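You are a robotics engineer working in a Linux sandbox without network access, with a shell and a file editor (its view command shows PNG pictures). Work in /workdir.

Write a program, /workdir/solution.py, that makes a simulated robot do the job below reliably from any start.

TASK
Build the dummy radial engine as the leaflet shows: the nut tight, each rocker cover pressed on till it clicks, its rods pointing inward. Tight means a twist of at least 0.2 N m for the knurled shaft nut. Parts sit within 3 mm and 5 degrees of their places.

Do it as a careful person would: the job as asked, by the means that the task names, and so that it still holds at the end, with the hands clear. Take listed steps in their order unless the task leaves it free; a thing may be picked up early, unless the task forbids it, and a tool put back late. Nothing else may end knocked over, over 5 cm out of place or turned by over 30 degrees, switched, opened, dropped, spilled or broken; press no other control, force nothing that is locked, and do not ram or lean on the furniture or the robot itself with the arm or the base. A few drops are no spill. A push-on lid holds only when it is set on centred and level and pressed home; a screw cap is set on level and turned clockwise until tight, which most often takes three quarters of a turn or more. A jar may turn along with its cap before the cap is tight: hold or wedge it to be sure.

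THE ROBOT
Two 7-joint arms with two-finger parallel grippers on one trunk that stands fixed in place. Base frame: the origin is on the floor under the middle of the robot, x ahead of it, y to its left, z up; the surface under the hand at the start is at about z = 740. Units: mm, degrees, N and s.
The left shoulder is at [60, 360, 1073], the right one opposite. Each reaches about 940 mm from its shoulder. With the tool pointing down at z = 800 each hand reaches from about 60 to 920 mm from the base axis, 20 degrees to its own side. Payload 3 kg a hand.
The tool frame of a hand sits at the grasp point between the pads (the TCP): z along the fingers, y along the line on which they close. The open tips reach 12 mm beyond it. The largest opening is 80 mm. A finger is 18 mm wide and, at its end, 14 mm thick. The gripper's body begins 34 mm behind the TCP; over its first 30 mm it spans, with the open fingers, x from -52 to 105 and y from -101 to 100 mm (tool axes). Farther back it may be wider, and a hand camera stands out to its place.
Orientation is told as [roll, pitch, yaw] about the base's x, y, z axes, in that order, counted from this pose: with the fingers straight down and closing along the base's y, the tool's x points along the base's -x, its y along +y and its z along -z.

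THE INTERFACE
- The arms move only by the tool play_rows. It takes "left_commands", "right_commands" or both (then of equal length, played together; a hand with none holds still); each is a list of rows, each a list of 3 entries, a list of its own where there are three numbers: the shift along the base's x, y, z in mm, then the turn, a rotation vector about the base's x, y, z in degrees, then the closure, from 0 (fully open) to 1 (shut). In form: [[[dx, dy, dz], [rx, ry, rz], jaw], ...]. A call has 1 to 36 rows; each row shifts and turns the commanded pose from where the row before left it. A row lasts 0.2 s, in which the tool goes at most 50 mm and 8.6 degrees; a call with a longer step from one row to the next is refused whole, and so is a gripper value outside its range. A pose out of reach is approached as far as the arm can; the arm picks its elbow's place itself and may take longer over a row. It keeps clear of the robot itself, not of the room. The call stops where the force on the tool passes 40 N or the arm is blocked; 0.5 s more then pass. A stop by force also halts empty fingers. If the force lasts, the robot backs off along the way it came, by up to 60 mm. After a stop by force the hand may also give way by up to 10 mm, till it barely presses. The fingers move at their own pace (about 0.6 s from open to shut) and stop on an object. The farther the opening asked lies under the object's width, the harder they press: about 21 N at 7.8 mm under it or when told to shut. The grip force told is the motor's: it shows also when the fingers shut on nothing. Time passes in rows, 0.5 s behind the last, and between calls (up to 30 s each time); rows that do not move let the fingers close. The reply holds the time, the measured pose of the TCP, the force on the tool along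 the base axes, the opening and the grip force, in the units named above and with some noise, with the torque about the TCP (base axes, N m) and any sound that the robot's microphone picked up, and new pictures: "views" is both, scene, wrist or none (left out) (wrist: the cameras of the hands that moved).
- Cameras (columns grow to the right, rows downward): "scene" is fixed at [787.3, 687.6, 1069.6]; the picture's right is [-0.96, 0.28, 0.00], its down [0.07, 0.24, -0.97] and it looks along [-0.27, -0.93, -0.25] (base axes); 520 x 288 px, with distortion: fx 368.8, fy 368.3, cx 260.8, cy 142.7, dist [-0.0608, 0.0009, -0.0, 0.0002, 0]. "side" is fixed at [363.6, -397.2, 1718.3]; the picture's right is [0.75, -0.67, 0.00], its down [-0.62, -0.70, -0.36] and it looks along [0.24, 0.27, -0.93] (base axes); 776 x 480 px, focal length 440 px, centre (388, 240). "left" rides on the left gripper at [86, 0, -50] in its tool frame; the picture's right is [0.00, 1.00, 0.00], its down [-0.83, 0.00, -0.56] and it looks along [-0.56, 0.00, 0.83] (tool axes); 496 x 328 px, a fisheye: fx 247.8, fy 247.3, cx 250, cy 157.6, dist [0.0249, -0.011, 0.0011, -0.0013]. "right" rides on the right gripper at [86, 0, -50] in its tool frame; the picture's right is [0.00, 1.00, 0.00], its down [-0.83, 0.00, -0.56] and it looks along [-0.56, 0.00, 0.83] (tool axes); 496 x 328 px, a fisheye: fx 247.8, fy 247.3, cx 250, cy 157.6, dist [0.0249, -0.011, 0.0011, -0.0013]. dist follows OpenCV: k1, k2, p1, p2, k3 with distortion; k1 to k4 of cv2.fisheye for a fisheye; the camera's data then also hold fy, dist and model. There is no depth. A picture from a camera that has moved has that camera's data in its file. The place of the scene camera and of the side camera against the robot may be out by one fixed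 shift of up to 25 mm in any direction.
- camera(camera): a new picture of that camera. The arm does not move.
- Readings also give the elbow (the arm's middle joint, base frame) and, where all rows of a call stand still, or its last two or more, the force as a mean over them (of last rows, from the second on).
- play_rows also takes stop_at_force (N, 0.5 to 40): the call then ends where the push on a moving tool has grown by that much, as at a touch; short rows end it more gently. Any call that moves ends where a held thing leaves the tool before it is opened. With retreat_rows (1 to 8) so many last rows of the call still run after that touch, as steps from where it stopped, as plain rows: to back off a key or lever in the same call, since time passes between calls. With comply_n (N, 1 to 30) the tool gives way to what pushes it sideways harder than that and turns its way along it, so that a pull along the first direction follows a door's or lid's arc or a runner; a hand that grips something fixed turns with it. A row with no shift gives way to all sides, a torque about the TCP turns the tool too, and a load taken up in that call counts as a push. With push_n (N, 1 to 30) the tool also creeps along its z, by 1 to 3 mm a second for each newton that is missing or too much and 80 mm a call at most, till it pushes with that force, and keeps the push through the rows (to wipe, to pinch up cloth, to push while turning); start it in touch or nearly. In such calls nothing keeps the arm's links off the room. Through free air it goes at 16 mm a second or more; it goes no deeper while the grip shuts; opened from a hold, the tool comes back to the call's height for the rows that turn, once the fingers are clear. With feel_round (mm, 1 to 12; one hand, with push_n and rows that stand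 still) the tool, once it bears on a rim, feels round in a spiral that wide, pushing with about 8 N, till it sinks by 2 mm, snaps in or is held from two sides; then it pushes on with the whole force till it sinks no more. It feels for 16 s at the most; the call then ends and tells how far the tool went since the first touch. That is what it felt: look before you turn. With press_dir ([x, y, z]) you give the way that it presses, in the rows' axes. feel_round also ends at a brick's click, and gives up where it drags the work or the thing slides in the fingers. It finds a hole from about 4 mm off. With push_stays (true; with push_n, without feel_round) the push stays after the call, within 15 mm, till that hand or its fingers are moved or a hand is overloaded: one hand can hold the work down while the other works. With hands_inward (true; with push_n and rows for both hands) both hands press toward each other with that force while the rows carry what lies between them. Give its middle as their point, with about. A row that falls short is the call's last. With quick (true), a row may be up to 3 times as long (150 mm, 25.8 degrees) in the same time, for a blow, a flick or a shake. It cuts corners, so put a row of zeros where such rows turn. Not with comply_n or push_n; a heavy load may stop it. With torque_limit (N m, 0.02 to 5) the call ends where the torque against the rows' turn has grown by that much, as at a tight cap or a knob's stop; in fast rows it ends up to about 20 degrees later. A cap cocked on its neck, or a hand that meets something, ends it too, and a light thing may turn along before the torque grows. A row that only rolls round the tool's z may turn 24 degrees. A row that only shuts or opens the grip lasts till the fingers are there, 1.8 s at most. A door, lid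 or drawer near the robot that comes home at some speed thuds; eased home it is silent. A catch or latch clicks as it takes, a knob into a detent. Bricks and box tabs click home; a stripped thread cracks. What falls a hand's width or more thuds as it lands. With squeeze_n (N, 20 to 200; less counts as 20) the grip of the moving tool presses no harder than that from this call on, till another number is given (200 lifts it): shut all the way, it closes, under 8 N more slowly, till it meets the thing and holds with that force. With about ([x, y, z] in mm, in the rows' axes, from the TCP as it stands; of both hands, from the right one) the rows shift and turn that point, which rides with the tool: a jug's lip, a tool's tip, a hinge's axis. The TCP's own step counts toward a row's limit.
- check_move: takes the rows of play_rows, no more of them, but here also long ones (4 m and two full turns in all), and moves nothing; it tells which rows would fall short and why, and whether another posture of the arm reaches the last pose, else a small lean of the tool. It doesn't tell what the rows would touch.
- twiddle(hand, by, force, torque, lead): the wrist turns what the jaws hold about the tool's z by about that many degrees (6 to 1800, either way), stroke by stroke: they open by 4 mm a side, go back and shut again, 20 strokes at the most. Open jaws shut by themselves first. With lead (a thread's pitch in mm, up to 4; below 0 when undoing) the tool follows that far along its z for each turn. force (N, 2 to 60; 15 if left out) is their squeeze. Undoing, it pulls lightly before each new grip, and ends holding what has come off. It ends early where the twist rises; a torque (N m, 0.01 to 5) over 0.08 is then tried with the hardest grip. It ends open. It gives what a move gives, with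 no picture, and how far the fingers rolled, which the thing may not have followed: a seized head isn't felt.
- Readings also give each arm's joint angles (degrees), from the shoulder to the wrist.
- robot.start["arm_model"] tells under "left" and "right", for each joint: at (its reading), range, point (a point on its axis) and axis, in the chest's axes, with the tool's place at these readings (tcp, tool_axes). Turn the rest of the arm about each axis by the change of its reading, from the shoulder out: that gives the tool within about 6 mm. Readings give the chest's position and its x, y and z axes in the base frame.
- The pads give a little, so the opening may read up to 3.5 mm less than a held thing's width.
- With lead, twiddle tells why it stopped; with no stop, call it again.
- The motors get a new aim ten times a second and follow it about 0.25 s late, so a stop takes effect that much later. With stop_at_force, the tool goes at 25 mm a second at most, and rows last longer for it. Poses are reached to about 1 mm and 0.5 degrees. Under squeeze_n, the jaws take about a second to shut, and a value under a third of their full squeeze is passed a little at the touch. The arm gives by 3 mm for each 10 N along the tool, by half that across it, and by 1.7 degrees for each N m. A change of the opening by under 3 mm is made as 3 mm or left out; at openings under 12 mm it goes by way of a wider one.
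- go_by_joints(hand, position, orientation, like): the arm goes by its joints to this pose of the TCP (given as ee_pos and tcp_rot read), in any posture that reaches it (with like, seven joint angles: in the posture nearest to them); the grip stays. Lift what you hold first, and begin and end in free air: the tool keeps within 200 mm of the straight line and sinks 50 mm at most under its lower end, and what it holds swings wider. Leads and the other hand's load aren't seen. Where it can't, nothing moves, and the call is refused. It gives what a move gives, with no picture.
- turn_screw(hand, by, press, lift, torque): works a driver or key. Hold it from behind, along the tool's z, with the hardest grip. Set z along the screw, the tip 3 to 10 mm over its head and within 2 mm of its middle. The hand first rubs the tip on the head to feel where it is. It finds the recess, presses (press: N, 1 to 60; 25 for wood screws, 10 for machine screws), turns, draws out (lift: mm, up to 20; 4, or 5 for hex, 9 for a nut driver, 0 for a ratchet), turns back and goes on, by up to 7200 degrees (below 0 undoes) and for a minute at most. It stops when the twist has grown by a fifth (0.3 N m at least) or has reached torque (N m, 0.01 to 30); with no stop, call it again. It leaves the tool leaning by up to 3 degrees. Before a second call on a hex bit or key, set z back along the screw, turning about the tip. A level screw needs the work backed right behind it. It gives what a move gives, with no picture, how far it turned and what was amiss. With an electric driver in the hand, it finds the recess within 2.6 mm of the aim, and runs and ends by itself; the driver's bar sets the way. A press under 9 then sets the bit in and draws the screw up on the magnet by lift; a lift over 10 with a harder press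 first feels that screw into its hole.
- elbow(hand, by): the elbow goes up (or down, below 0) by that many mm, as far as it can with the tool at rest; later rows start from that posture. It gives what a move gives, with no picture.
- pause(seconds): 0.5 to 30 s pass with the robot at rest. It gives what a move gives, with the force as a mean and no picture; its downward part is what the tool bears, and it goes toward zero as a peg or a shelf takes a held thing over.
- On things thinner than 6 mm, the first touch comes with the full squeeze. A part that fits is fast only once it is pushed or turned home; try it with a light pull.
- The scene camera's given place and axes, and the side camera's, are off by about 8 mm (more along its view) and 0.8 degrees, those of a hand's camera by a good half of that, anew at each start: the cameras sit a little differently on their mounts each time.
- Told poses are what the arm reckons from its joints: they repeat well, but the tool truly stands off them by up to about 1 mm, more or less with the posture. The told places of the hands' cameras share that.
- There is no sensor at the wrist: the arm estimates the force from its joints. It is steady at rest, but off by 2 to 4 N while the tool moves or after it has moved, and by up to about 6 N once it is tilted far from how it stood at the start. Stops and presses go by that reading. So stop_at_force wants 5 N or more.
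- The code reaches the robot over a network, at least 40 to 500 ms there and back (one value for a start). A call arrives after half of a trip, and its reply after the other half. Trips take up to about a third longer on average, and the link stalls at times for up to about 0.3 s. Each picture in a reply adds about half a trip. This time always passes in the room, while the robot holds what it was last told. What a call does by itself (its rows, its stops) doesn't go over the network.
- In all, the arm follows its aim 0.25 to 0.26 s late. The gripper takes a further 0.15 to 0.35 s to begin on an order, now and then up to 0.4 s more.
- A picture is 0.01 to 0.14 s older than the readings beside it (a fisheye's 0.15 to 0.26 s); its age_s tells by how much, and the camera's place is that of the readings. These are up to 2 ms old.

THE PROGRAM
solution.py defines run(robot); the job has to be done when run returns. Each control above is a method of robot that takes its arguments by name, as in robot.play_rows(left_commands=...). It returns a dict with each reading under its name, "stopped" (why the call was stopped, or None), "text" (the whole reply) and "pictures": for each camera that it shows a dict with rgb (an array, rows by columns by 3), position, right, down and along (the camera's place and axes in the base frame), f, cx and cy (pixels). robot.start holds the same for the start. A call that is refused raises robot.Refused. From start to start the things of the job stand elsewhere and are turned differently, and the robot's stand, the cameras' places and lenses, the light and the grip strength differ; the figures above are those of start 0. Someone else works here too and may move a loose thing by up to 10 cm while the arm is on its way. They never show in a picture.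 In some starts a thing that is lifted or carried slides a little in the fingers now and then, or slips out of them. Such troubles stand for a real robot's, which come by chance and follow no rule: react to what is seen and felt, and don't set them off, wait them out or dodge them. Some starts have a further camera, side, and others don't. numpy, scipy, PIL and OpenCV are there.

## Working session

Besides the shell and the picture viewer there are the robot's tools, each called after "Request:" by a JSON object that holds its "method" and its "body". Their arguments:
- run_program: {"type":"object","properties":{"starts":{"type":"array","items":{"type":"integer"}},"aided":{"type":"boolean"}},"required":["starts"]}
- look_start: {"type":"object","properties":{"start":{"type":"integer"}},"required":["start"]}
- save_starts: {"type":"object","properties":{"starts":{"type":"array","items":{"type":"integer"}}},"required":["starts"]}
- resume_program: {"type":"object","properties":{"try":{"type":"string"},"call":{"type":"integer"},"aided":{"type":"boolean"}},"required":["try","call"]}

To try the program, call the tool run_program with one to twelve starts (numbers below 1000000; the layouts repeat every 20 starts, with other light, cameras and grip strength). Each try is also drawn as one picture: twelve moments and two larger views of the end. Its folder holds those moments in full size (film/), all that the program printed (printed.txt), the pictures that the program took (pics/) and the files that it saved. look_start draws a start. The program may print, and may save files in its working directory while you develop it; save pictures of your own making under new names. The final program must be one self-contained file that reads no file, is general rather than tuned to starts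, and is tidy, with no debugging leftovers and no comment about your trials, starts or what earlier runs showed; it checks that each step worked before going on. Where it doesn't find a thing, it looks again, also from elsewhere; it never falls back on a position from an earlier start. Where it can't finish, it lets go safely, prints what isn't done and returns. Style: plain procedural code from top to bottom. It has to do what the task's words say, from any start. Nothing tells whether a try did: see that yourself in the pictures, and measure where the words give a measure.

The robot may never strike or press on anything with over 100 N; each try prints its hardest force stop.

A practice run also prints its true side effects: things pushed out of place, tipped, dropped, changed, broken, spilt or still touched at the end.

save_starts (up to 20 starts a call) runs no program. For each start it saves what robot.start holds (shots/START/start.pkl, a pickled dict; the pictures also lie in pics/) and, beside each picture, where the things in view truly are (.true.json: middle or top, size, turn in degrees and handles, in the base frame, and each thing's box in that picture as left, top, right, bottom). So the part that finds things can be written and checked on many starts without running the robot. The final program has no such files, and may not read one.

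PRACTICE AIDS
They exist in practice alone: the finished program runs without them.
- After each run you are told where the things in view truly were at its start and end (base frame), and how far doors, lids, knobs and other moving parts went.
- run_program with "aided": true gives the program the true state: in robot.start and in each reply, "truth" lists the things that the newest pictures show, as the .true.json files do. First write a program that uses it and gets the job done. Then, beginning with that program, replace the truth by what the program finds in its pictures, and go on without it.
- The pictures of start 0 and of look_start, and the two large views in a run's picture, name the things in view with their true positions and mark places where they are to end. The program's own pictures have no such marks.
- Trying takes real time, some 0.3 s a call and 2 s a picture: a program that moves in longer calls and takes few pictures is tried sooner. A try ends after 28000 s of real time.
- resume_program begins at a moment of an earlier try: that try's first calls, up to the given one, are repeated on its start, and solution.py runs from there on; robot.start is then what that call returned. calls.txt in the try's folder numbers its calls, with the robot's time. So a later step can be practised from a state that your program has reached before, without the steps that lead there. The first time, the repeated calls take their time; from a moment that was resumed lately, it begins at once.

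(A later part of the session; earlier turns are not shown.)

```bash
cd /workdir && export OMP_NUM_THREADS=1 OPENBLAS_NUM_THREADS=1 && python3 mk.py && wc -l solution.py src/*.py && cat mk.py && cat src/e.py
```

```text
  1698 solution.py
   554 src/a.py
    76 src/a2.py
   222 src/b.py
   194 src/c.py
   224 src/d.py
   250 src/e.py
    74 src/f.py
  3292 total
"""mk.py [run_dir N] : dev solution (optionally replaying a tape up to call N); mk.py final: the plain program."""
import sys,off
src=open('main.py').read()
if sys.argv[1:]==['final']: open('solution.py','w').write(src); sys.exit()
rep='[]'
if sys.argv[1:] and sys.argv[1].endswith('.txt'): src+='\n\n'+open(sys.argv.pop(1)).read()
if len(sys.argv)>2: rep=f'(lambda f: [pickle.load(f) for _ in range({int(sys.argv[2])+1})])(open("/workdir/runs/{sys.argv[1]}/tape.pkl", "rb"))'
open('solution.py','w').write(src+open('wrap.txt').read().replace('REPLAY_HERE',rep))
# Handling the parts

def pick(job, plan):
    """Closes the fingers on the part. Returns False, with its new place noted, where it no longer lies as planned."""
    arm, item, way, part = plan.arm, plan.item, plan.way, plan.item.part
    standing, goal = tilt_of(plan.start) < 0.1, plan.start @ way.grasp
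    travel(job, arm, goal)
    arm.jaw = 1 - way.opening / 80
    job.failed_grasps.append(goal)
    place, quality = fit_lying(look(arm, raised(goal, 75)), part, plan.start,
                               (10, 10, 0, 0, 0, 180) if standing else (3, 3, 0, 0, 0, 4))
    if quality < part.sure - 0.2 * (not standing):
        raise Mishap(f"a {part.name} is not where it was")
    item.place, goal = place, place @ way.grasp
    if abs(between(plan.start, place)[5]) > 8 or clearance(job, obstacles(job, item), goal, way.opening) < 1:
        return False
    job.begun = True
    job.loose.remove(item)
    if not (move(arm, raised(goal, 45)) and move(arm, goal, pace=4, stop_at_force=10)):
        raise Mishap(f"the hand met something on its way to a {part.name}")
    set_opening(arm, 0)
    if not (8 if part is COVER or plan.seat is None else way.width - 4.5) < arm.opening < way.width + 4:
        set_opening(arm, way.opening)
        raise Mishap(f"the fingers did not close well on a {part.name}")
    job.failed_grasps.pop()
    arm.load = Record(part=part, way=way, held=inv(way.grasp), opening=arm.opening)
    return True


def let_go(arm):
    opening, arm.load = arm.load.way.opening, None
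    set_opening(arm, opening)


def lay_down(job, arm):
    """Puts the load on a free place of the mat, as nearly upright as its hold allows."""
    part, held, goal = arm.load.part, arm.load.held, free_place(job, arm)
    travel(job, arm, goal)
    move(arm, at_height(goal, arm.aim[2, 3]), raised(goal, min(20, arm.aim[2, 3] - goal[2, 3])))
    move(arm, goal, pace=4, stop_at_force=8)
    let_go(arm)
    place = goal @ held
    if tilt_of(place) < 8:
        job.loose.append(Record(part=part, place=pose(*place[:2, 3], TABLE, yaw_of(place))))
    elif not seek(job, part, np.r_[apply(place, part.middle)[:2], TABLE + 12]):
        raise Mishap(f"a {part.name} is not where it was tipped")


def see_load(arm, view):
    """Measures how the part lies in the fingers, and leaves it out of later fits in the view."""
    load = arm.load
    start = view.tool @ load.held
    axes = [1, 0, 2, 4, 3, 5] if abs(load.held[0, 0]) < 0.7 else range(6)
    place, quality = fit(view, load.part, start, np.take((2.5, 1.5, 1, 0, 0, 0), axes), np.take((1, 1, 0.5, 0.3, 0.5, 0.5), axes))
    slid, better = fit(view, load.part, start, np.take((5, 2, 8, 0, 18, 0), axes), np.take((1.5, 1, 4, 1, 6, 1), axes))
    if better > quality + 0.08 or (apart(start, place) > 2.5 and better > quality - 0.03):
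        place, quality = slid, better
    load.held = inv(view.tool) @ place
    if quality < load.part.sure - 0.1:
        raise Mishap(f"the {load.part.name} does not lie well in the fingers")
    blank_out(view, apply(place, load.part.cloud), view.free)


def enter(arm, part, goal):
    """Lowers the part onto its pegs, stud, boss or shaft, circling a little if it rests on them."""
    deep, turns = raised(goal, part.entry - 7), np.radians(np.arange(0, 361, 30))
    move(arm, at_height(goal, arm.aim[2, 3]), raised(goal, min(part.entry + 28, arm.aim[2, 3] - goal[2, 3])), pace=25)
    move(arm, deep, pace=3, stop_at_force=20)
    if arm.tool[2, 3] - goal[2, 3] > part.entry + 12:
        raise Mishap(f"something is in the way of the {part.name}")
    for radius in (1.2, 2.2, None):
        if arm.tool[2, 3] - goal[2, 3] < (2.2 if part.keyed else part.entry - 2):
            return True
        if radius and arm.tool[2, 3] - goal[2, 3] < part.entry + 2.5:
            move(arm, *[pose(radius * np.cos(a), radius * np.sin(a)) @ deep @ pose(yaw=radius * np.sin(2 * a) * part.keyed)
                        for a in turns], deep)
    return False


def insert(job, arm, seat):
    """Brings the load to its seat and lets go of it there. Returns the seat's pose, or None if it won't go on."""
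    load, part, clicks = arm.load, arm.load.part, arm.clicks
    travel(job, arm, job.plate @ seat @ inv(load.held))
    hover = raised(job.plate @ seat @ inv(load.held), part.entry + 18)
    hover = at_height(hover, max(hover[2, 3], arm.aim[2, 3]))
    for _ in range(3):
        view = look(arm, hover)
        see_load(arm, view)
        place = see_seat(job, view, part, seat)
        goal = place @ inv(load.held)
        rest = release_pose(part, raised(goal, -1))
        if tilt_of(load.held @ load.way.grasp) > 12 or clearance(job, obstacles(job), release_pose(part, goal), load.way.opening) < 0.5:
            break
        if enter(arm, part, goal):
            if part is COVER and arm.clicks == clicks:
                move(arm, raised(goal, -22 / STIFFNESS), pace=3)
                move(arm, raised(goal, -1))
            elif rest[2, 3] < arm.aim[2, 3] - 1:
                move(arm, rest, stop_at_force=10)
            let_go(arm)
            return place
        hover = raised(goal, part.entry + 25)
    return None


def press_cover(arm, place):
    """Presses the cover with the shut fingertips till it clicks, and tells whether it did."""
    clicks = arm.clicks
    top = pose(*place[:2, 3], TABLE + COVER.seats[0][2, 3] + 24, yaw_of(place) + 90 * round(between(place, arm.aim)[5] / 90))
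    arm.jaw = 1.0
    move(arm, at_height(top, arm.aim[2, 3]), settle=3)
    move(arm, raised(top, 10))
    for force in (22, 34):
        if arm.clicks == clicks:
            move(arm, raised(top, -force / STIFFNESS), pace=3)
    move(arm, raised(top, 30))
    return arm.clicks > clicks


def drag(job, plan):
    """Draws a part that the fingers can't get round a little way toward the open."""
    arm, item = plan.arm, plan.item
    travel(job, arm, plan.start)
    arm.jaw = 1.0
    job.failed_grasps.append(plan.start)
    job.loose.remove(item)
    if move(arm, at_height(plan.start, arm.aim[2, 3]), settle=2) and move(arm, raised(plan.start, 25)):
        move(arm, plan.start, pace=3, stop_at_force=6)
        level = max(arm.tool[2, 3] - 3.5, plan.start[2, 3] - 1)
        move(arm, at_height(plan.start, level), at_height(plan.end, level), pace=3)
    if not seek(job, item.part, centre_of(item) + between(plan.start, plan.end)[:3]):
        raise Mishap(f"a {item.part.name} is not where it was drawn to")


def plan_step(job, part):
    """The next thing to move: what has fallen over or on the engine, else a part of this kind, else what is in its way."""
    items = ([item for item in job.loose if on_engine(job, item) or tilt_of(item.place) > 8]
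             or [item for item in job.loose if item.part is part])
    neighbours = [other for other in job.loose if other not in items
                  and any(np.linalg.norm(centre_of(other) - centre_of(item)) < 70 for item in items)]
    plan = (plan_mounting(job, part, items) or plan_fetching(job, items) or plan_fetching(job, neighbours)
            or plan_dragging(job, items))
    if not plan:
        raise Mishap(f"no {part.name} can be taken")
    return plan


def mount_one(job, part):
    """Takes one step toward one more part of this kind on the engine."""
    plan = plan_step(job, part)
    if plan.way is None:
        drag(job, plan)
        return
    if not pick(job, plan):
        return
    arm, clicks = plan.arm, plan.arm.clicks
    seat = None if plan.seat is None else insert(job, arm, plan.seat)
    if seat is None:
        lay_down(job, arm)
        return
    view = look(arm, raised(arm.tool, 45))
    seen = see_seated(view, part, seat)
    if seen is None:
        seen = see_seated(view, part, see_seat(job, view, part, plan.seat))
    if seen is not None:
        set_mounted(job, job.mounted + [(part, plan.seat)])
        if part is COVER and arm.clicks == clicks and not press_cover(arm, seen):
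            job.unpressed = True
    elif not seek(job, part, apply(seat, part.core.mean(0))):
        raise Mishap(f"the {part.name} is not on its seat")


def press_all_covers(job):
    """Goes over every cover once more, since one of them may not have clicked."""
    for seat in COVER.seats:
        ways = ways_to_seat(job, COVER, seat)
        if not ways:
            raise RuntimeError("a rocker cover is out of reach")
        _, arm, way, _ = cheapest(ways)
        view = look_past_load(job, arm, raised(job.plate @ seat @ way.grasp, 60))
        press_cover(arm, see_seat(job, view, COVER, seat))
    job.unpressed = False


def feel_twist(arm, middle, step, limit=np.inf):
    """Turns the hand through a stroke's last 40 degrees in steps, or till the twist passes limit.

    Returns the twist and the opening after each step.
    """
    twists, openings = [], []
    for yaw in range(-70 - step, -111, -step):
        move(arm, middle @ pose(yaw=yaw))
        twists.append(arm.twist)
        openings.append(arm.opening)
        if len(twists) > 2 and np.mean(twists[-3:]) > limit:
            break
    return twists, openings


def run_nut_down(arm, middle):
    """Turns the nut in long strokes till it is snug, then in short, slow ones till two of them measure it tight.

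    Where the fingers keep skidding over the knurl, which shows in their opening, it is as tight as they can make it.
    """
    slow = middle @ pose(yaw=-70)
    play(arm, rows_through(arm, [slow], 35, 23))
    slack, snug, passes, skids = feel_twist(arm, middle, 4)[0], False, 0, 0
    for _ in range(24):
        back = [slow] if snug else [middle, middle @ pose(yaw=110)]
        arm.jaw = 0.45
        play(arm, still(arm, 1) + rows_through(arm, back, 35, 23))
        arm.jaw = 1.0
        play(arm, still(arm, 2) + rows_through(arm, [back[0], slow], 35, 23))
        twists, openings = feel_twist(arm, middle, 2 if snug else 8, np.mean(slack) + 2 * TIGHT)
        if min(openings) < 22:
            raise Mishap("the nut is not between the fingers")
        twist = np.convolve(twists, np.ones(3) / 3, "valid").max() - np.mean(slack)
        firm, skidded = twist > TIGHT, np.ptp(openings) > 0.35
        passes, skids, snug = passes + (snug and firm), skids + (snug and skidded), firm or skidded
        slack += [] if snug else twists
        if passes == 2 or skids == 6:
            print(f"The nut took a twist of {twist:.2f} N m.")
            return
    raise Mishap("the nut does not come tight")


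def tighten_nut(job):
    """Tightens the nut with the hand whose wrist has the most room to turn, and looks whether it has run down."""
    grip, options = TABLE + SHAFT_TOP + 0.5, []
    for arm in job.arms:
        for yaw in range(-180, 180, 10):
            angles = posture(job, arm, pose(*job.plate[:2, 3], grip, yaw))
            if angles is not None:
                options.append((abs(angles[6] - arm.limits[:, 6].mean()) + 10 * arm.parked, arm, yaw))
    if not options:
        raise RuntimeError("the nut is out of reach")
    _, arm, yaw = cheapest(options)
    view = look_past_load(job, arm, pose(*job.plate[:2, 3], grip + 45, yaw))
    middle = pose(*see_seat(job, view, NUT, NUT.seats[0])[:2, 3], grip, yaw)
    if not (move(arm, raised(middle, 25)) and move(arm, middle, stop_at_force=10)):
        raise Mishap("the hand met something on its way to the nut")
    try:
        run_nut_down(arm, middle)
    finally:
        set_opening(arm, 80)
    view, down = look(arm, raised(arm.aim, 45)), pose(z=NUT_DOWN)
    set_mounted(job, [(part, down if part is NUT else seat) for part, seat in job.mounted])
    if see_seated(view, NUT, see_seat(job, view, NUT, down)) is None:
        raise Mishap("the nut has not run down")
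    job.tight = True
```

Request:
{"method": "run_program", "body": {"starts": [136,120,121,122]}}

```text
start 136: the program ran to its end; ended at 1314 s after 638 calls; force stops 4, the hardest at 47 N; side effects: none; picture: runs/025_start136/film.png
truly, at the start (base frame, mm): engine backplate middle [405.0, -179.0, 787.0], turned 90.0 degrees; finned cylinder middle [339.0, -34.0, 755.0], turned -8.0 degrees; finned cylinder middle [453.0, -44.0, 755.0], turned -4.0 degrees; finned cylinder middle [349.0, 26.0, 755.0], turned -11.0 degrees; finned cylinder middle [451.0, 26.0, 755.0], turned 9.0 degrees; finned cylinder middle [349.0, 87.0, 755.0], turned -15.0 degrees; finned cylinder middle [489.0, 143.0, 755.0], turned -18.0 degrees; finned cylinder middle [326.0, 156.0, 755.0], turned -2.0 degrees; crankcase front middle [564.0, 26.0, 754.0], turned 96.0 degrees; ignition ring middle [549.0, -428.0, 744.0], turned -150.0 degrees; gear housing middle [627.0, 173.0, 752.0], turned 32.0 degrees; rocker cover middle [372.0, -339.0, 746.0], turned 8.0 degrees; rocker cover middle [491.0, -324.0, 746.0], turned -19.0 degrees; rocker cover middle [355.0, -389.0, 746.0], turned -2.0 degrees; rocker cover middle [435.0, -402.0, 746.0], turned 2.0 degrees; rocker cover middle [307.0, -455.0, 746.0], turned 15.0 degrees
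truly, at the end (base frame, mm): engine backplate middle [480.0, -222.0, 787.0], turned 99.0 degrees; finned cylinder middle [449.0, -277.0, 775.0], turned -119.0 degrees; finned cylinder middle [532.0, -186.0, 775.0], turned 37.0 degrees; finned cylinder middle [434.0, -180.0, 775.0], turned 138.0 degrees; finned cylinder middle [484.0, -160.0, 775.0], turned 87.0 degrees; finned cylinder middle [504.0, -280.0, 775.0], turned -68.0 degrees; finned cylinder middle [418.0, -232.0, 775.0], turned -170.0 degrees; finned cylinder middle [540.0, -240.0, 775.0], turned -18.0 degrees; crankcase front middle [480.0, -222.0, 782.0], turned 131.0 degrees; ignition ring middle [480.0, -222.0, 786.0], turned -110.0 degrees; gear housing middle [480.0, -222.0, 808.0], turned 66.0 degrees; rocker cover middle [447.0, -282.0, 790.0], turned -120.0 degrees; rocker cover middle [413.0, -233.0, 790.0], turned -171.0 degrees; rocker cover middle [506.0, -285.0, 790.0], turned -69.0 degrees; rocker cover middle [536.0, -182.0, 790.0], turned 35.0 degrees; rocker cover middle [484.0, -154.0, 790.0], turned 87.0 degrees
#30 Looking again: the plate is not where it was
#349 The nut took a twist of 0.41 N m.
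#486 Looking again: the rocker cover slipped out of the fingers
#637 The engine is built.

start 120: the program ran to its end; ended at 1035 s after 565 calls; force stops 0; side effects: none; picture: runs/025_start120/film.png
truly, at the start (base frame, mm): engine backplate middle [628.0, -132.0, 787.0], turned -88.0 degrees; finned cylinder middle [462.0, -94.0, 755.0], turned 29.0 degrees; finned cylinder middle [545.0, 14.0, 755.0], turned 9.0 degrees; finned cylinder middle [405.0, -21.0, 755.0], turned 4.0 degrees; finned cylinder middle [680.0, 66.0, 755.0], turned 38.0 degrees; finned cylinder middle [439.0, 104.0, 755.0], turned -25.0 degrees; finned cylinder middle [556.0, 73.0, 755.0], turned -1.0 degrees; finned cylinder middle [438.0, 189.0, 755.0], turned 33.0 degrees; crankcase front middle [820.0, 111.0, 754.0], turned -86.0 degrees; ignition ring middle [708.0, -403.0, 744.0], turned -173.0 degrees; gear housing middle [709.0, 182.0, 752.0], turned -98.0 degrees; rocker cover middle [401.0, -198.0, 746.0], turned -16.0 degrees; rocker cover middle [683.0, -298.0, 746.0], turned -9.0 degrees; rocker cover middle [516.0, -281.0, 746.0], turned 20.0 degrees; rocker cover middle [603.0, -329.0, 746.0], turned 3.0 degrees; rocker cover middle [416.0, -290.0, 746.0], turned 0.0 degrees
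truly, at the end (base frame, mm): engine backplate middle [632.0, -132.0, 787.0], turned -134.0 degrees; finned cylinder middle [694.0, -123.0, 775.0], turned 8.0 degrees; finned cylinder middle [609.0, -73.0, 775.0], turned 109.0 degrees; finned cylinder middle [677.0, -175.0, 775.0], turned -43.0 degrees; finned cylinder middle [579.0, -166.0, 775.0], turned -146.0 degrees; finned cylinder middle [626.0, -194.0, 775.0], turned -95.0 degrees; finned cylinder middle [572.0, -112.0, 775.0], turned 161.0 degrees; finned cylinder middle [664.0, -78.0, 775.0], turned 59.0 degrees; crankcase front middle [631.0, -131.0, 782.0], turned 127.0 degrees; ignition ring middle [631.0, -132.0, 786.0], turned 41.0 degrees; gear housing middle [631.0, -132.0, 808.0], turned 112.0 degrees; rocker cover middle [667.0, -73.0, 790.0], turned 60.0 degrees; rocker cover middle [567.0, -110.0, 790.0], turned 162.0 degrees; rocker cover middle [681.0, -179.0, 790.0], turned -43.0 degrees; rocker cover middle [626.0, -200.0, 790.0], turned -94.0 degrees; rocker cover middle [700.0, -123.0, 790.0], turned 8.0 degrees
#328 The nut took a twist of 0.41 N m.
#330 Looking again: the engine is not where it was
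#388 The nut took a twist of 0.42 N m.
#390 Looking again: the engine is not where it was
#458 The nut took a twist of 0.46 N m.
#565 The engine is built.

start 121: the program ran to its end; ended at 1024 s after 471 calls; force stops 0; side effects: none; picture: runs/025_start121/film.png
truly, at the start (base frame, mm): engine backplate middle [578.0, -80.0, 787.0], turned -90.0 degrees; finned cylinder middle [417.0, 68.0, 755.0], turned -8.0 degrees; finned cylinder middle [615.0, 72.0, 755.0], turned 11.0 degrees; finned cylinder middle [457.0, 128.0, 755.0], turned 1.0 degrees; finned cylinder middle [658.0, 154.0, 755.0], turned 14.0 degrees; finned cylinder middle [431.0, 190.0, 755.0], turned -14.0 degrees; finned cylinder middle [553.0, 160.0, 755.0], turned -1.0 degrees; finned cylinder middle [538.0, 294.0, 755.0], turned -20.0 degrees; crankcase front middle [776.0, 273.0, 754.0], turned -2.0 degrees; ignition ring middle [737.0, -416.0, 744.0], turned 110.0 degrees; gear housing middle [414.0, 385.0, 752.0], turned -161.0 degrees; rocker cover middle [407.0, -217.0, 746.0], turned 16.0 degrees; rocker cover middle [644.0, -218.0, 746.0], turned 14.0 degrees; rocker cover middle [435.0, -287.0, 746.0], turned -30.0 degrees; rocker cover middle [542.0, -276.0, 746.0], turned -2.0 degrees; rocker cover middle [398.0, -350.0, 746.0], turned -5.0 degrees
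truly, at the end (base frame, mm): engine backplate middle [579.0, -80.0, 787.0], turned -90.0 degrees; finned cylinder middle [565.0, -18.0, 775.0], turned 103.0 degrees; finned cylinder middle [618.0, -31.0, 775.0], turned 51.0 degrees; finned cylinder middle [522.0, -53.0, 775.0], turned 155.0 degrees; finned cylinder middle [522.0, -108.0, 775.0], turned -154.0 degrees; finned cylinder middle [618.0, -129.0, 775.0], turned -51.0 degrees; finned cylinder middle [642.0, -80.0, 775.0], turned 0.0 degrees; finned cylinder middle [565.0, -141.0, 775.0], turned -103.0 degrees; crankcase front middle [579.0, -80.0, 782.0], turned -47.0 degrees; ignition ring middle [579.0, -79.0, 786.0], turned 101.0 degrees; gear housing middle [579.0, -80.0, 808.0], turned -164.0 degrees; rocker cover middle [648.0, -80.0, 790.0], turned 0.0 degrees; rocker cover middle [517.0, -110.0, 790.0], turned -154.0 degrees; rocker cover middle [564.0, -13.0, 790.0], turned 103.0 degrees; rocker cover middle [517.0, -50.0, 790.0], turned 155.0 degrees; rocker cover middle [622.0, -26.0, 790.0], turned 51.0 degrees
#352 The nut took a twist of 0.38 N m.
#471 The engine is built.

start 122: the program ran to its end; ended at 1207 s after 524 calls; force stops 0; side effects: none; picture: runs/025_start122/film.png
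truly, at the start (base frame, mm): engine backplate middle [632.0, -83.0, 787.0], turned -96.0 degrees; finned cylinder middle [461.0, -52.0, 755.0], turned -2.0 degrees; finned cylinder middle [551.0, 67.0, 755.0], turned 16.0 degrees; finned cylinder middle [456.0, 105.0, 755.0], turned 17.0 degrees; finned cylinder middle [694.0, 105.0, 755.0], turned 34.0 degrees; finned cylinder middle [482.0, 188.0, 755.0], turned 3.0 degrees; finned cylinder middle [594.0, 215.0, 755.0], turned 2.0 degrees; finned cylinder middle [473.0, 296.0, 755.0], turned -17.0 degrees; crankcase front middle [753.0, 251.0, 754.0], turned -139.0 degrees; ignition ring middle [739.0, -319.0, 744.0], turned -77.0 degrees; gear housing middle [630.0, 286.0, 752.0], turned 74.0 degrees; rocker cover middle [461.0, -209.0, 746.0], turned -35.0 degrees; rocker cover middle [606.0, -229.0, 746.0], turned 4.0 degrees; rocker cover middle [505.0, -285.0, 746.0], turned -3.0 degrees; rocker cover middle [595.0, -296.0, 746.0], turned -16.0 degrees; rocker cover middle [472.0, -344.0, 746.0], turned -5.0 degrees
truly, at the end (base frame, mm): engine backplate middle [631.0, -82.0, 787.0], turned -97.0 degrees; finned cylinder middle [676.0, -38.0, 775.0], turned 43.0 degrees; finned cylinder middle [625.0, -19.0, 775.0], turned 95.0 degrees; finned cylinder middle [694.0, -90.0, 775.0], turned -7.0 degrees; finned cylinder middle [610.0, -141.0, 775.0], turned -110.0 degrees; finned cylinder middle [664.0, -136.0, 775.0], turned -59.0 degrees; finned cylinder middle [578.0, -48.0, 775.0], turned 147.0 degrees; finned cylinder middle [571.0, -102.0, 775.0], turned -162.0 degrees; crankcase front middle [632.0, -82.0, 782.0], turned -25.0 degrees; ignition ring middle [631.0, -82.0, 786.0], turned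 18.0 degrees; gear housing middle [631.0, -82.0, 808.0], turned -117.0 degrees; rocker cover middle [700.0, -91.0, 790.0], turned -7.0 degrees; rocker cover middle [566.0, -104.0, 790.0], turned -162.0 degrees; rocker cover middle [625.0, -14.0, 790.0], turned 95.0 degrees; rocker cover middle [667.0, -141.0, 790.0], turned -58.0 degrees; rocker cover middle [681.0, -35.0, 790.0], turned 45.0 degrees
#77 Looking again: a cylinder is not where it was
#409 The nut took a twist of 0.32 N m.
#524 The engine is built.
```

```bash
cd /workdir && cat lg.sh && ./lg.sh 025 | head -60; ls runs/025_start120; grep -n "" runs/025_start120/log.txt | sed -n '250,345p' | cut -c1-220
```

```text
#!/bin/bash
# lg.sh run [from to]: tagged lines only
grep -E "^(SAY|PLAN|FALLEN|SEEK|FREE|DRAG|REFUSED|END)|STOP|ENTER.*False|SEATED.*None" runs/$1/log.txt | cut -c1-${2:-170}
calls.txt
film
film.png
log.txt
pics
printed.txt
solution.py
tape.pkl
250:#154 315.7 rJ [299.8, -350.2, 1139.9] [0.1, 0.0, -0.1] op 42.5 0.1 F [1.1, 1.6, 2.4] T 0.0   [3, -61, 0, 156, 0, 85, 3]
251:#155 319.2 lJ [746.0, 115.8, 914.7] [-0.1, 0.0, -69.9] op 79.9 0.1 F [0.0, -0.4, -1.7] T -0.03   [19, 42, 1, 80, -1, 58, -50]
252:#156 321.1 l7 [815.6, 116.3, 829.2] [-0.1, -0.1, -69.9] op 79.9 0.1 F [0.9, 0.2, -0.3] T 0.08 PIC 
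253:   fit crankcase front q 0.80 [1.23 0.45 0.   0.   0.   0.  ] at [818.37 111.43 740.  ] 0.0
254:#157 322.1 l1 [816.0, 116.1, 798.5] [-0.2, -0.1, -69.9] op 79.9 0.1 F [-0.6, -0.9, -0.5] T 0.2  
255:#158 325.1 l12 [816.2, 116.6, 753.7] [-0.1, -0.1, -69.9] op 79.9 0.1 F [0.3, 0.3, -0.4] T 0.03  
256:#159 326.4 l2 [816.3, 116.7, 753.7] [-0.1, -0.1, -69.9] op 70.8 44.0 F [0.3, 0.3, -0.6] T 0.0  
257:FREE [482.   21.  754.6] [0. 0. 0.] tilt 0 fall 0
258:   carry 65.0
259:#160 328.7 l5 [744.9, 116.7, 804.5] [-0.1, -0.1, -69.9] op 70.8 44.6 F [0.8, -1.0, -0.5] T 0.19  
260:#161 331.5 lJ [482.2, 21.3, 805.1] [0.0, 0.0, -0.3] op 70.8 44.4 F [0.3, 1.0, -1.3] T 0.07   [40, 26, -2, 128, 1, 26, 37]
261:#162 332.7 l2 [482.0, 21.6, 774.5] [0.0, -0.1, 0.2] op 70.8 43.9 F [-0.6, -1.1, -0.4] T 0.14  
262:#163 334.4 l6 [481.7, 20.8, 754.8] [0.0, 0.0, 0.0] op 70.8 43.7 F [-1.0, 0.0, -0.7] T 0.17  
263:#164 335.6 l2 [481.8, 20.6, 754.9] [0.0, -0.1, 0.0] op 79.9 0.0 F [-1.0, -0.1, -0.3] T 0.17  
264:PLAN crankcase front left hold 0 cost 0 w 40/54 tilt 0 from [487.32  21.   740.  ] 70 seat 0
265:#165 337.9 l6 [482.5, 21.0, 915.3] [0.0, -0.1, 0.0] op 79.9 0.0 F [0.2, -0.9, 0.0] T 0.05  
266:#166 340.3 lJ [486.8, 20.7, 914.7] [-0.2, 0.0, 70.2] op 79.9 0.1 F [0.1, 0.4, 0.2] T 0.15   [42, 12, -4, 128, 1, 40, 108]
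267:#167 342.1 l6 [487.0, 20.9, 843.6] [-0.2, 0.0, 70.2] op 54.0 0.0 F [0.9, -1.0, 0.3] T 0.07 PIC 
268:   fit crankcase front q 0.82 [ 0.09 -0.38  0.    0.    0.    0.  ] at [487.71  20.95 740.  ] 70.0
269:#168 342.9 l1 [487.6, 21.4, 813.8] [-0.2, 0.0, 70.2] op 54.0 0.0 F [-0.1, 0.5, -0.7] T 0.17  
270:#169 345.9 l12 [487.8, 21.3, 768.5] [-0.2, 0.0, 70.2] op 54.0 0.1 F [0.9, -0.5, 1.0] T 0.2  
271:#170 347.8 l2 [487.8, 21.4, 768.5] [-0.2, 0.0, 70.2] op 38.9 43.9 F [0.6, -0.7, 0.9] T 0.22  
272:   carry 135.0
273:#171 349.9 l5 [487.7, 21.2, 874.4] [-0.2, 0.0, 70.2] op 38.9 43.8 F [0.1, 0.7, -1.0] T -0.01  
274:#172 354.6 lJ [627.4, -132.5, 875.7] [0.0, -0.1, -100.6] op 38.9 43.7 F [0.2, -0.8, -0.6] T -0.1   [39, 50, 2, 72, -2, 58, -59]
275:#173 355.9 l4 [627.4, -132.3, 880.3] [0.0, -0.1, -100.6] op 38.9 44.0 F [-0.1, -0.7, 0.1] T 0.07 PIC 
276:   fit crankcase front q 0.83 [-0.78 -0.75  0.03  0.12  0.38  0.  ] at [ 626.8  -131.44  851.83] -100.6
277:   fit crankcase front q 0.84 [-0.81 -0.74  0.06  0.16  0.41 -0.  ] at [ 626.81 -131.41  851.86] -100.6
278:   fit engine q 0.66 [-0.43 -1.77 -0.78  0.04 -0.03  0.43] at [ 625.79 -131.75  739.22] -100.4
279:#174 357.8 l2 [626.4, -132.8, 880.2] [0.0, -0.1, -100.6] op 38.9 43.7 F [0.7, -1.6, -0.6] T 0.12  
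280:#175 360.1 l9 [626.8, -132.2, 855.5] [0.0, -0.1, -100.6] op 38.9 44.0 F [1.3, 1.5, -0.2] T 0.33  
281:ENTER crankcase front True height 59.0 err [ 0.33  0.26 -0.17]
282:#176 362.8 l2 [626.7, -132.1, 804.4] [0.0, -0.1, -100.6] op 38.9 44.0 F [0.4, 1.4, -2.4] T 0.17  
283:#177 364.1 l2 [626.6, -132.3, 803.7] [-0.4, -0.4, -100.6] op 54.0 0.1 F [1.2, 0.9, -1.3] T 0.13  
284:#178 365.7 l5 [626.0, -132.2, 849.1] [-0.4, -0.4, -100.6] op 54.0 0.1 F [-1.0, 1.1, -0.4] T 0.01 PIC 
285:   fit crankcase front q 0.68 [-0.08 -0.3  -0.12 -0.17 -0.17 -0.  ] at [ 625.49 -131.59  767.88] -100.4
286:   fit crankcase front q 0.66 [-0.28 -0.4  -7.88 -0.39 -0.18  0.  ] at [ 625.43 -131.37  768.12] -100.4
287:   SEATED crankcase front [-0.08 -0.3  -0.12 -0.17 -0.17 -0.  ]
288:MOUNTED 8
289:PLAN ignition ring right hold 0 cost 0 w 59/73 tilt 0 from [ 708.22 -403.09  740.  ] 0 seat 0
290:#179 367.4 l3 [626.6, -132.5, 915.3] [-0.4, -0.4, -100.6] op 54.0 0.0 F [0.1, 0.7, -0.2] T 0.02  
291:#180 370.9 lJ [299.6, 540.1, 1139.9] [-0.2, 0.0, -0.1] op 54.0 0.1 F [1.3, 0.2, 0.5] T -0.04   [-38, -48, 1, 150, 1, 78, -38]
292:#181 374.2 rJ [708.2, -403.0, 915.3] [0.1, 0.1, 0.0] op 42.5 0.1 F [-2.7, 2.5, 1.3] T 0.09   [-2, 28, -2, 104, 1, 49, -5]
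293:#182 375.9 r6 [707.7, -403.3, 828.8] [0.1, 0.1, 0.0] op 73.4 0.0 F [-0.3, 1.8, 1.4] T 0.06 PIC 
294:   fit ignition ring q 0.86 [-0.07  0.22  0.    0.    0.    0.  ] at [ 708.14 -402.88  740.  ] 0.0
295:#183 376.9 r1 [708.6, -402.5, 798.6] [0.1, 0.1, 0.0] op 73.4 0.0 F [0.1, 0.2, -0.8] T 0.12  
296:#184 379.9 r12 [708.2, -403.1, 753.4] [0.1, 0.1, 0.0] op 73.4 0.1 F [0.1, 2.4, 1.2] T -0.08  
297:#185 381.7 r2 [708.1, -403.1, 753.2] [0.1, 0.1, 0.0] op 57.6 44.0 F [0.0, 2.2, 1.1] T -0.08  
298:   carry 135.0
299:#186 383.8 r5 [707.8, -402.8, 874.1] [0.1, 0.1, 0.0] op 57.6 44.2 F [-1.1, 1.7, 1.6] T 0.03  
300:#187 386.9 rJ [625.6, -131.9, 874.5] [-0.1, -0.2, -100.2] op 57.6 43.7 F [-0.2, 0.8, -0.5] T -0.12   [66, 36, -47, 112, 36, 47, 99]
301:#188 388.3 r4 [625.7, -131.9, 874.5] [-0.1, -0.2, -100.1] op 57.6 43.5 F [-0.4, 0.8, -0.5] T -0.13 PIC 
302:   fit ignition ring q 0.84 [-0.24  0.32  1.18 -0.14 -0.24 -0.  ] at [ 626.02 -131.76  861.68] -100.1
303:   fit ignition ring q 0.84 [-0.24  0.31  1.19 -0.18 -0.24 -0.  ] at [ 626.02 -131.76  861.69] -100.1
304:   fit engine q 0.69 [-0.27  1.91 -0.49  0.15 -0.16  0.01] at [ 627.72 -131.83  739.51] -100.4
305:#189 390.3 r3 [627.1, -131.8, 836.9] [0.3, 0.2, -100.6] op 57.6 43.8 F [-0.5, 1.8, -0.2] T -0.12  
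306:#190 393.3 r12 [627.1, -131.8, 802.1] [0.3, 0.1, -100.6] op 57.6 43.6 F [-1.8, 2.0, 2.1] T 0.02  
307:ENTER ignition ring True height 7.3 err [-0.14  0.12 -0.18]
308:#191 394.6 r2 [627.1, -131.9, 802.1] [0.3, 0.1, -100.6] op 72.5 0.0 F [-1.6, 2.0, 2.0] T 0.02  
309:#192 396.2 r5 [626.9, -132.1, 847.2] [0.3, 0.1, -100.6] op 72.5 0.0 F [-0.4, 2.5, -0.1] T -0.11 PIC 
310:   fit ignition ring q 0.69 [ 0.02 -0.12 -0.37 -0.03 -0.23  0.  ] at [ 627.52 -131.69  781.63] -100.4
311:   fit ignition ring q 0.68 [ 0.42 -0.2  -7.82 -0.52 -2.26 -0.  ] at [ 627.37 -132.07  782.18] -100.4
312:   SEATED ignition ring [ 0.02 -0.12 -0.37 -0.03 -0.23  0.  ]
313:MOUNTED 9
314:PLAN gear housing left hold 0 cost 0 w 44/58 tilt 0 from [707.19 181.04 740.  ] 0 seat 0
315:#193 398.0 r3 [627.1, -132.1, 915.3] [0.3, 0.1, -100.6] op 72.5 0.0 F [-1.4, 1.4, 0.3] T 0.06  
316:#194 401.4 rJ [299.5, -350.5, 1139.3] [0.1, 0.0, -0.1] op 72.5 0.1 F [-1.4, 0.3, 0.7] T -0.03   [2, -61, 0, 156, 0, 85, 2]
317:#195 404.6 lJ [707.0, 181.0, 914.6] [-0.1, 0.1, -0.2] op 54.0 0.0 F [1.2, -0.5, -0.4] T 0.19   [15, 31, 0, 98, 0, 51, 15]
318:#196 406.3 l6 [707.2, 180.5, 828.8] [-0.1, 0.1, -0.2] op 57.8 0.0 F [0.5, -0.5, 0.4] T 0.33 PIC 
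319:   fit gear housing q 0.91 [0.67 0.38 0.   0.   0.   0.  ] at [707.86 181.42 740.  ] 0.0
320:#197 407.2 l1 [708.6, 181.4, 800.7] [-0.2, 0.0, -0.2] op 57.8 0.1 F [-0.5, 0.4, -0.5] T 0.02  
321:#198 410.1 l12 [708.3, 181.4, 752.8] [-0.2, 0.1, -0.2] op 57.8 0.2 F [-0.5, -0.2, -0.2] T 0.22  
322:#199 412.1 l2 [708.4, 181.4, 752.9] [-0.2, 0.1, -0.2] op 42.5 44.2 F [-0.4, 0.1, -0.2] T 0.18  
323:   carry 125.0
324:#200 414.3 l5 [707.4, 181.9, 864.2] [-0.1, 0.1, -0.2] op 42.5 44.2 F [1.4, 1.1, -1.3] T -0.14  
325:#201 416.8 lJ [627.8, -131.9, 864.6] [0.1, 0.1, -100.2] op 42.5 43.7 F [1.0, 0.9, -1.2] T 0.07   [40, 50, 1, 73, -2, 57, -59]
326:#202 418.1 l4 [627.6, -132.1, 866.2] [0.1, 0.1, -100.2] op 42.5 43.7 F [0.8, 0.5, -2.3] T 0.1 PIC 
327:   fit gear housing q 0.93 [ 0.29 -0.72  0.91  0.    0.36 -0.  ] at [ 626.86 -132.24  853.11] -100.2
328:   fit gear housing q 0.94 [ 0.23 -0.7   0.95  0.04  0.4   0.  ] at [ 626.89 -132.19  853.15] -100.2
329:   fit engine q 0.70 [ 0.37 -1.93 -0.67  0.14  0.03 -0.02] at [ 625.76 -131.84  739.33] -100.4
330:#203 420.0 l2 [626.4, -131.5, 866.2] [0.2, -0.5, -100.5] op 42.5 44.4 F [0.4, 0.1, -0.1] T 0.09  
331:#204 422.4 l9 [626.5, -131.6, 840.0] [0.2, -0.5, -100.5] op 42.5 43.7 F [1.0, 0.1, -1.1] T 0.25  
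332:ENTER gear housing True height 30.9 err [ 0.1   0.01 -0.06]
333:#205 424.2 l1 [627.0, -131.8, 809.1] [0.2, -0.5, -100.5] op 42.5 43.8 F [1.2, -0.1, 0.9] T 0.24  
334:#206 425.6 l2 [627.1, -131.7, 808.0] [0.2, -0.5, -100.5] op 58.3 0.1 F [1.0, -0.3, -0.7] T 0.27  
335:#207 427.2 l5 [626.8, -131.9, 852.7] [0.2, -0.5, -100.5] op 58.3 0.0 F [0.0, 0.0, 0.7] T -0.03 PIC 
336:   fit gear housing q 0.70 [-0.93  0.29  0.98 -0.29  0.1   0.  ] at [ 626.07 -130.99  796.98] -100.4
337:   fit gear housing q 0.74 [-1.66  0.14 -6.45 -0.71  0.62 -0.  ] at [ 626.06 -130.24  797.55] -100.4
338:   SEATED gear housing [-0.93  0.29  0.98 -0.29  0.1   0.  ]
339:MOUNTED 10
340:PLAN shaft nut right hold 0 cost 0 w 26/40 tilt 0 from [ 690.18 -488.42  740.  ] 45 seat 1
341:#208 428.8 l3 [626.9, -131.7, 915.6] [0.2, -0.5, -100.5] op 58.3 0.1 F [0.5, 0.1, 0.4] T -0.23  
342:#209 432.2 lJ [299.6, 540.1, 1139.7] [-0.1, 0.1, -0.2] op 58.3 0.0 F [1.0, -0.1, 1.0] T 0.15   [-38, -48, 1, 150, 0, 78, -38]
343:#210 435.4 rJ [690.1, -463.9, 914.9] [-0.2, 0.1, 45.0] op 72.5 0.0 F [1.4, 0.7, 2.0] T 0.0   [-8, 26, -1, 107, 0, 47, -55]
344:#211 437.2 r6 [690.3, -488.5, 829.5] [-0.2, 0.0, 45.0] op 40.6 0.1 F [-0.1, 3.0, 1.5] T 0.0 PIC 
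345:   fit shaft nut q 0.81 [0.74 0.09 0.   0.   0.   0.  ] at [ 690.64 -487.83  740.  ] 45.0grep: runs/025/log.txt: No such file or directory
```

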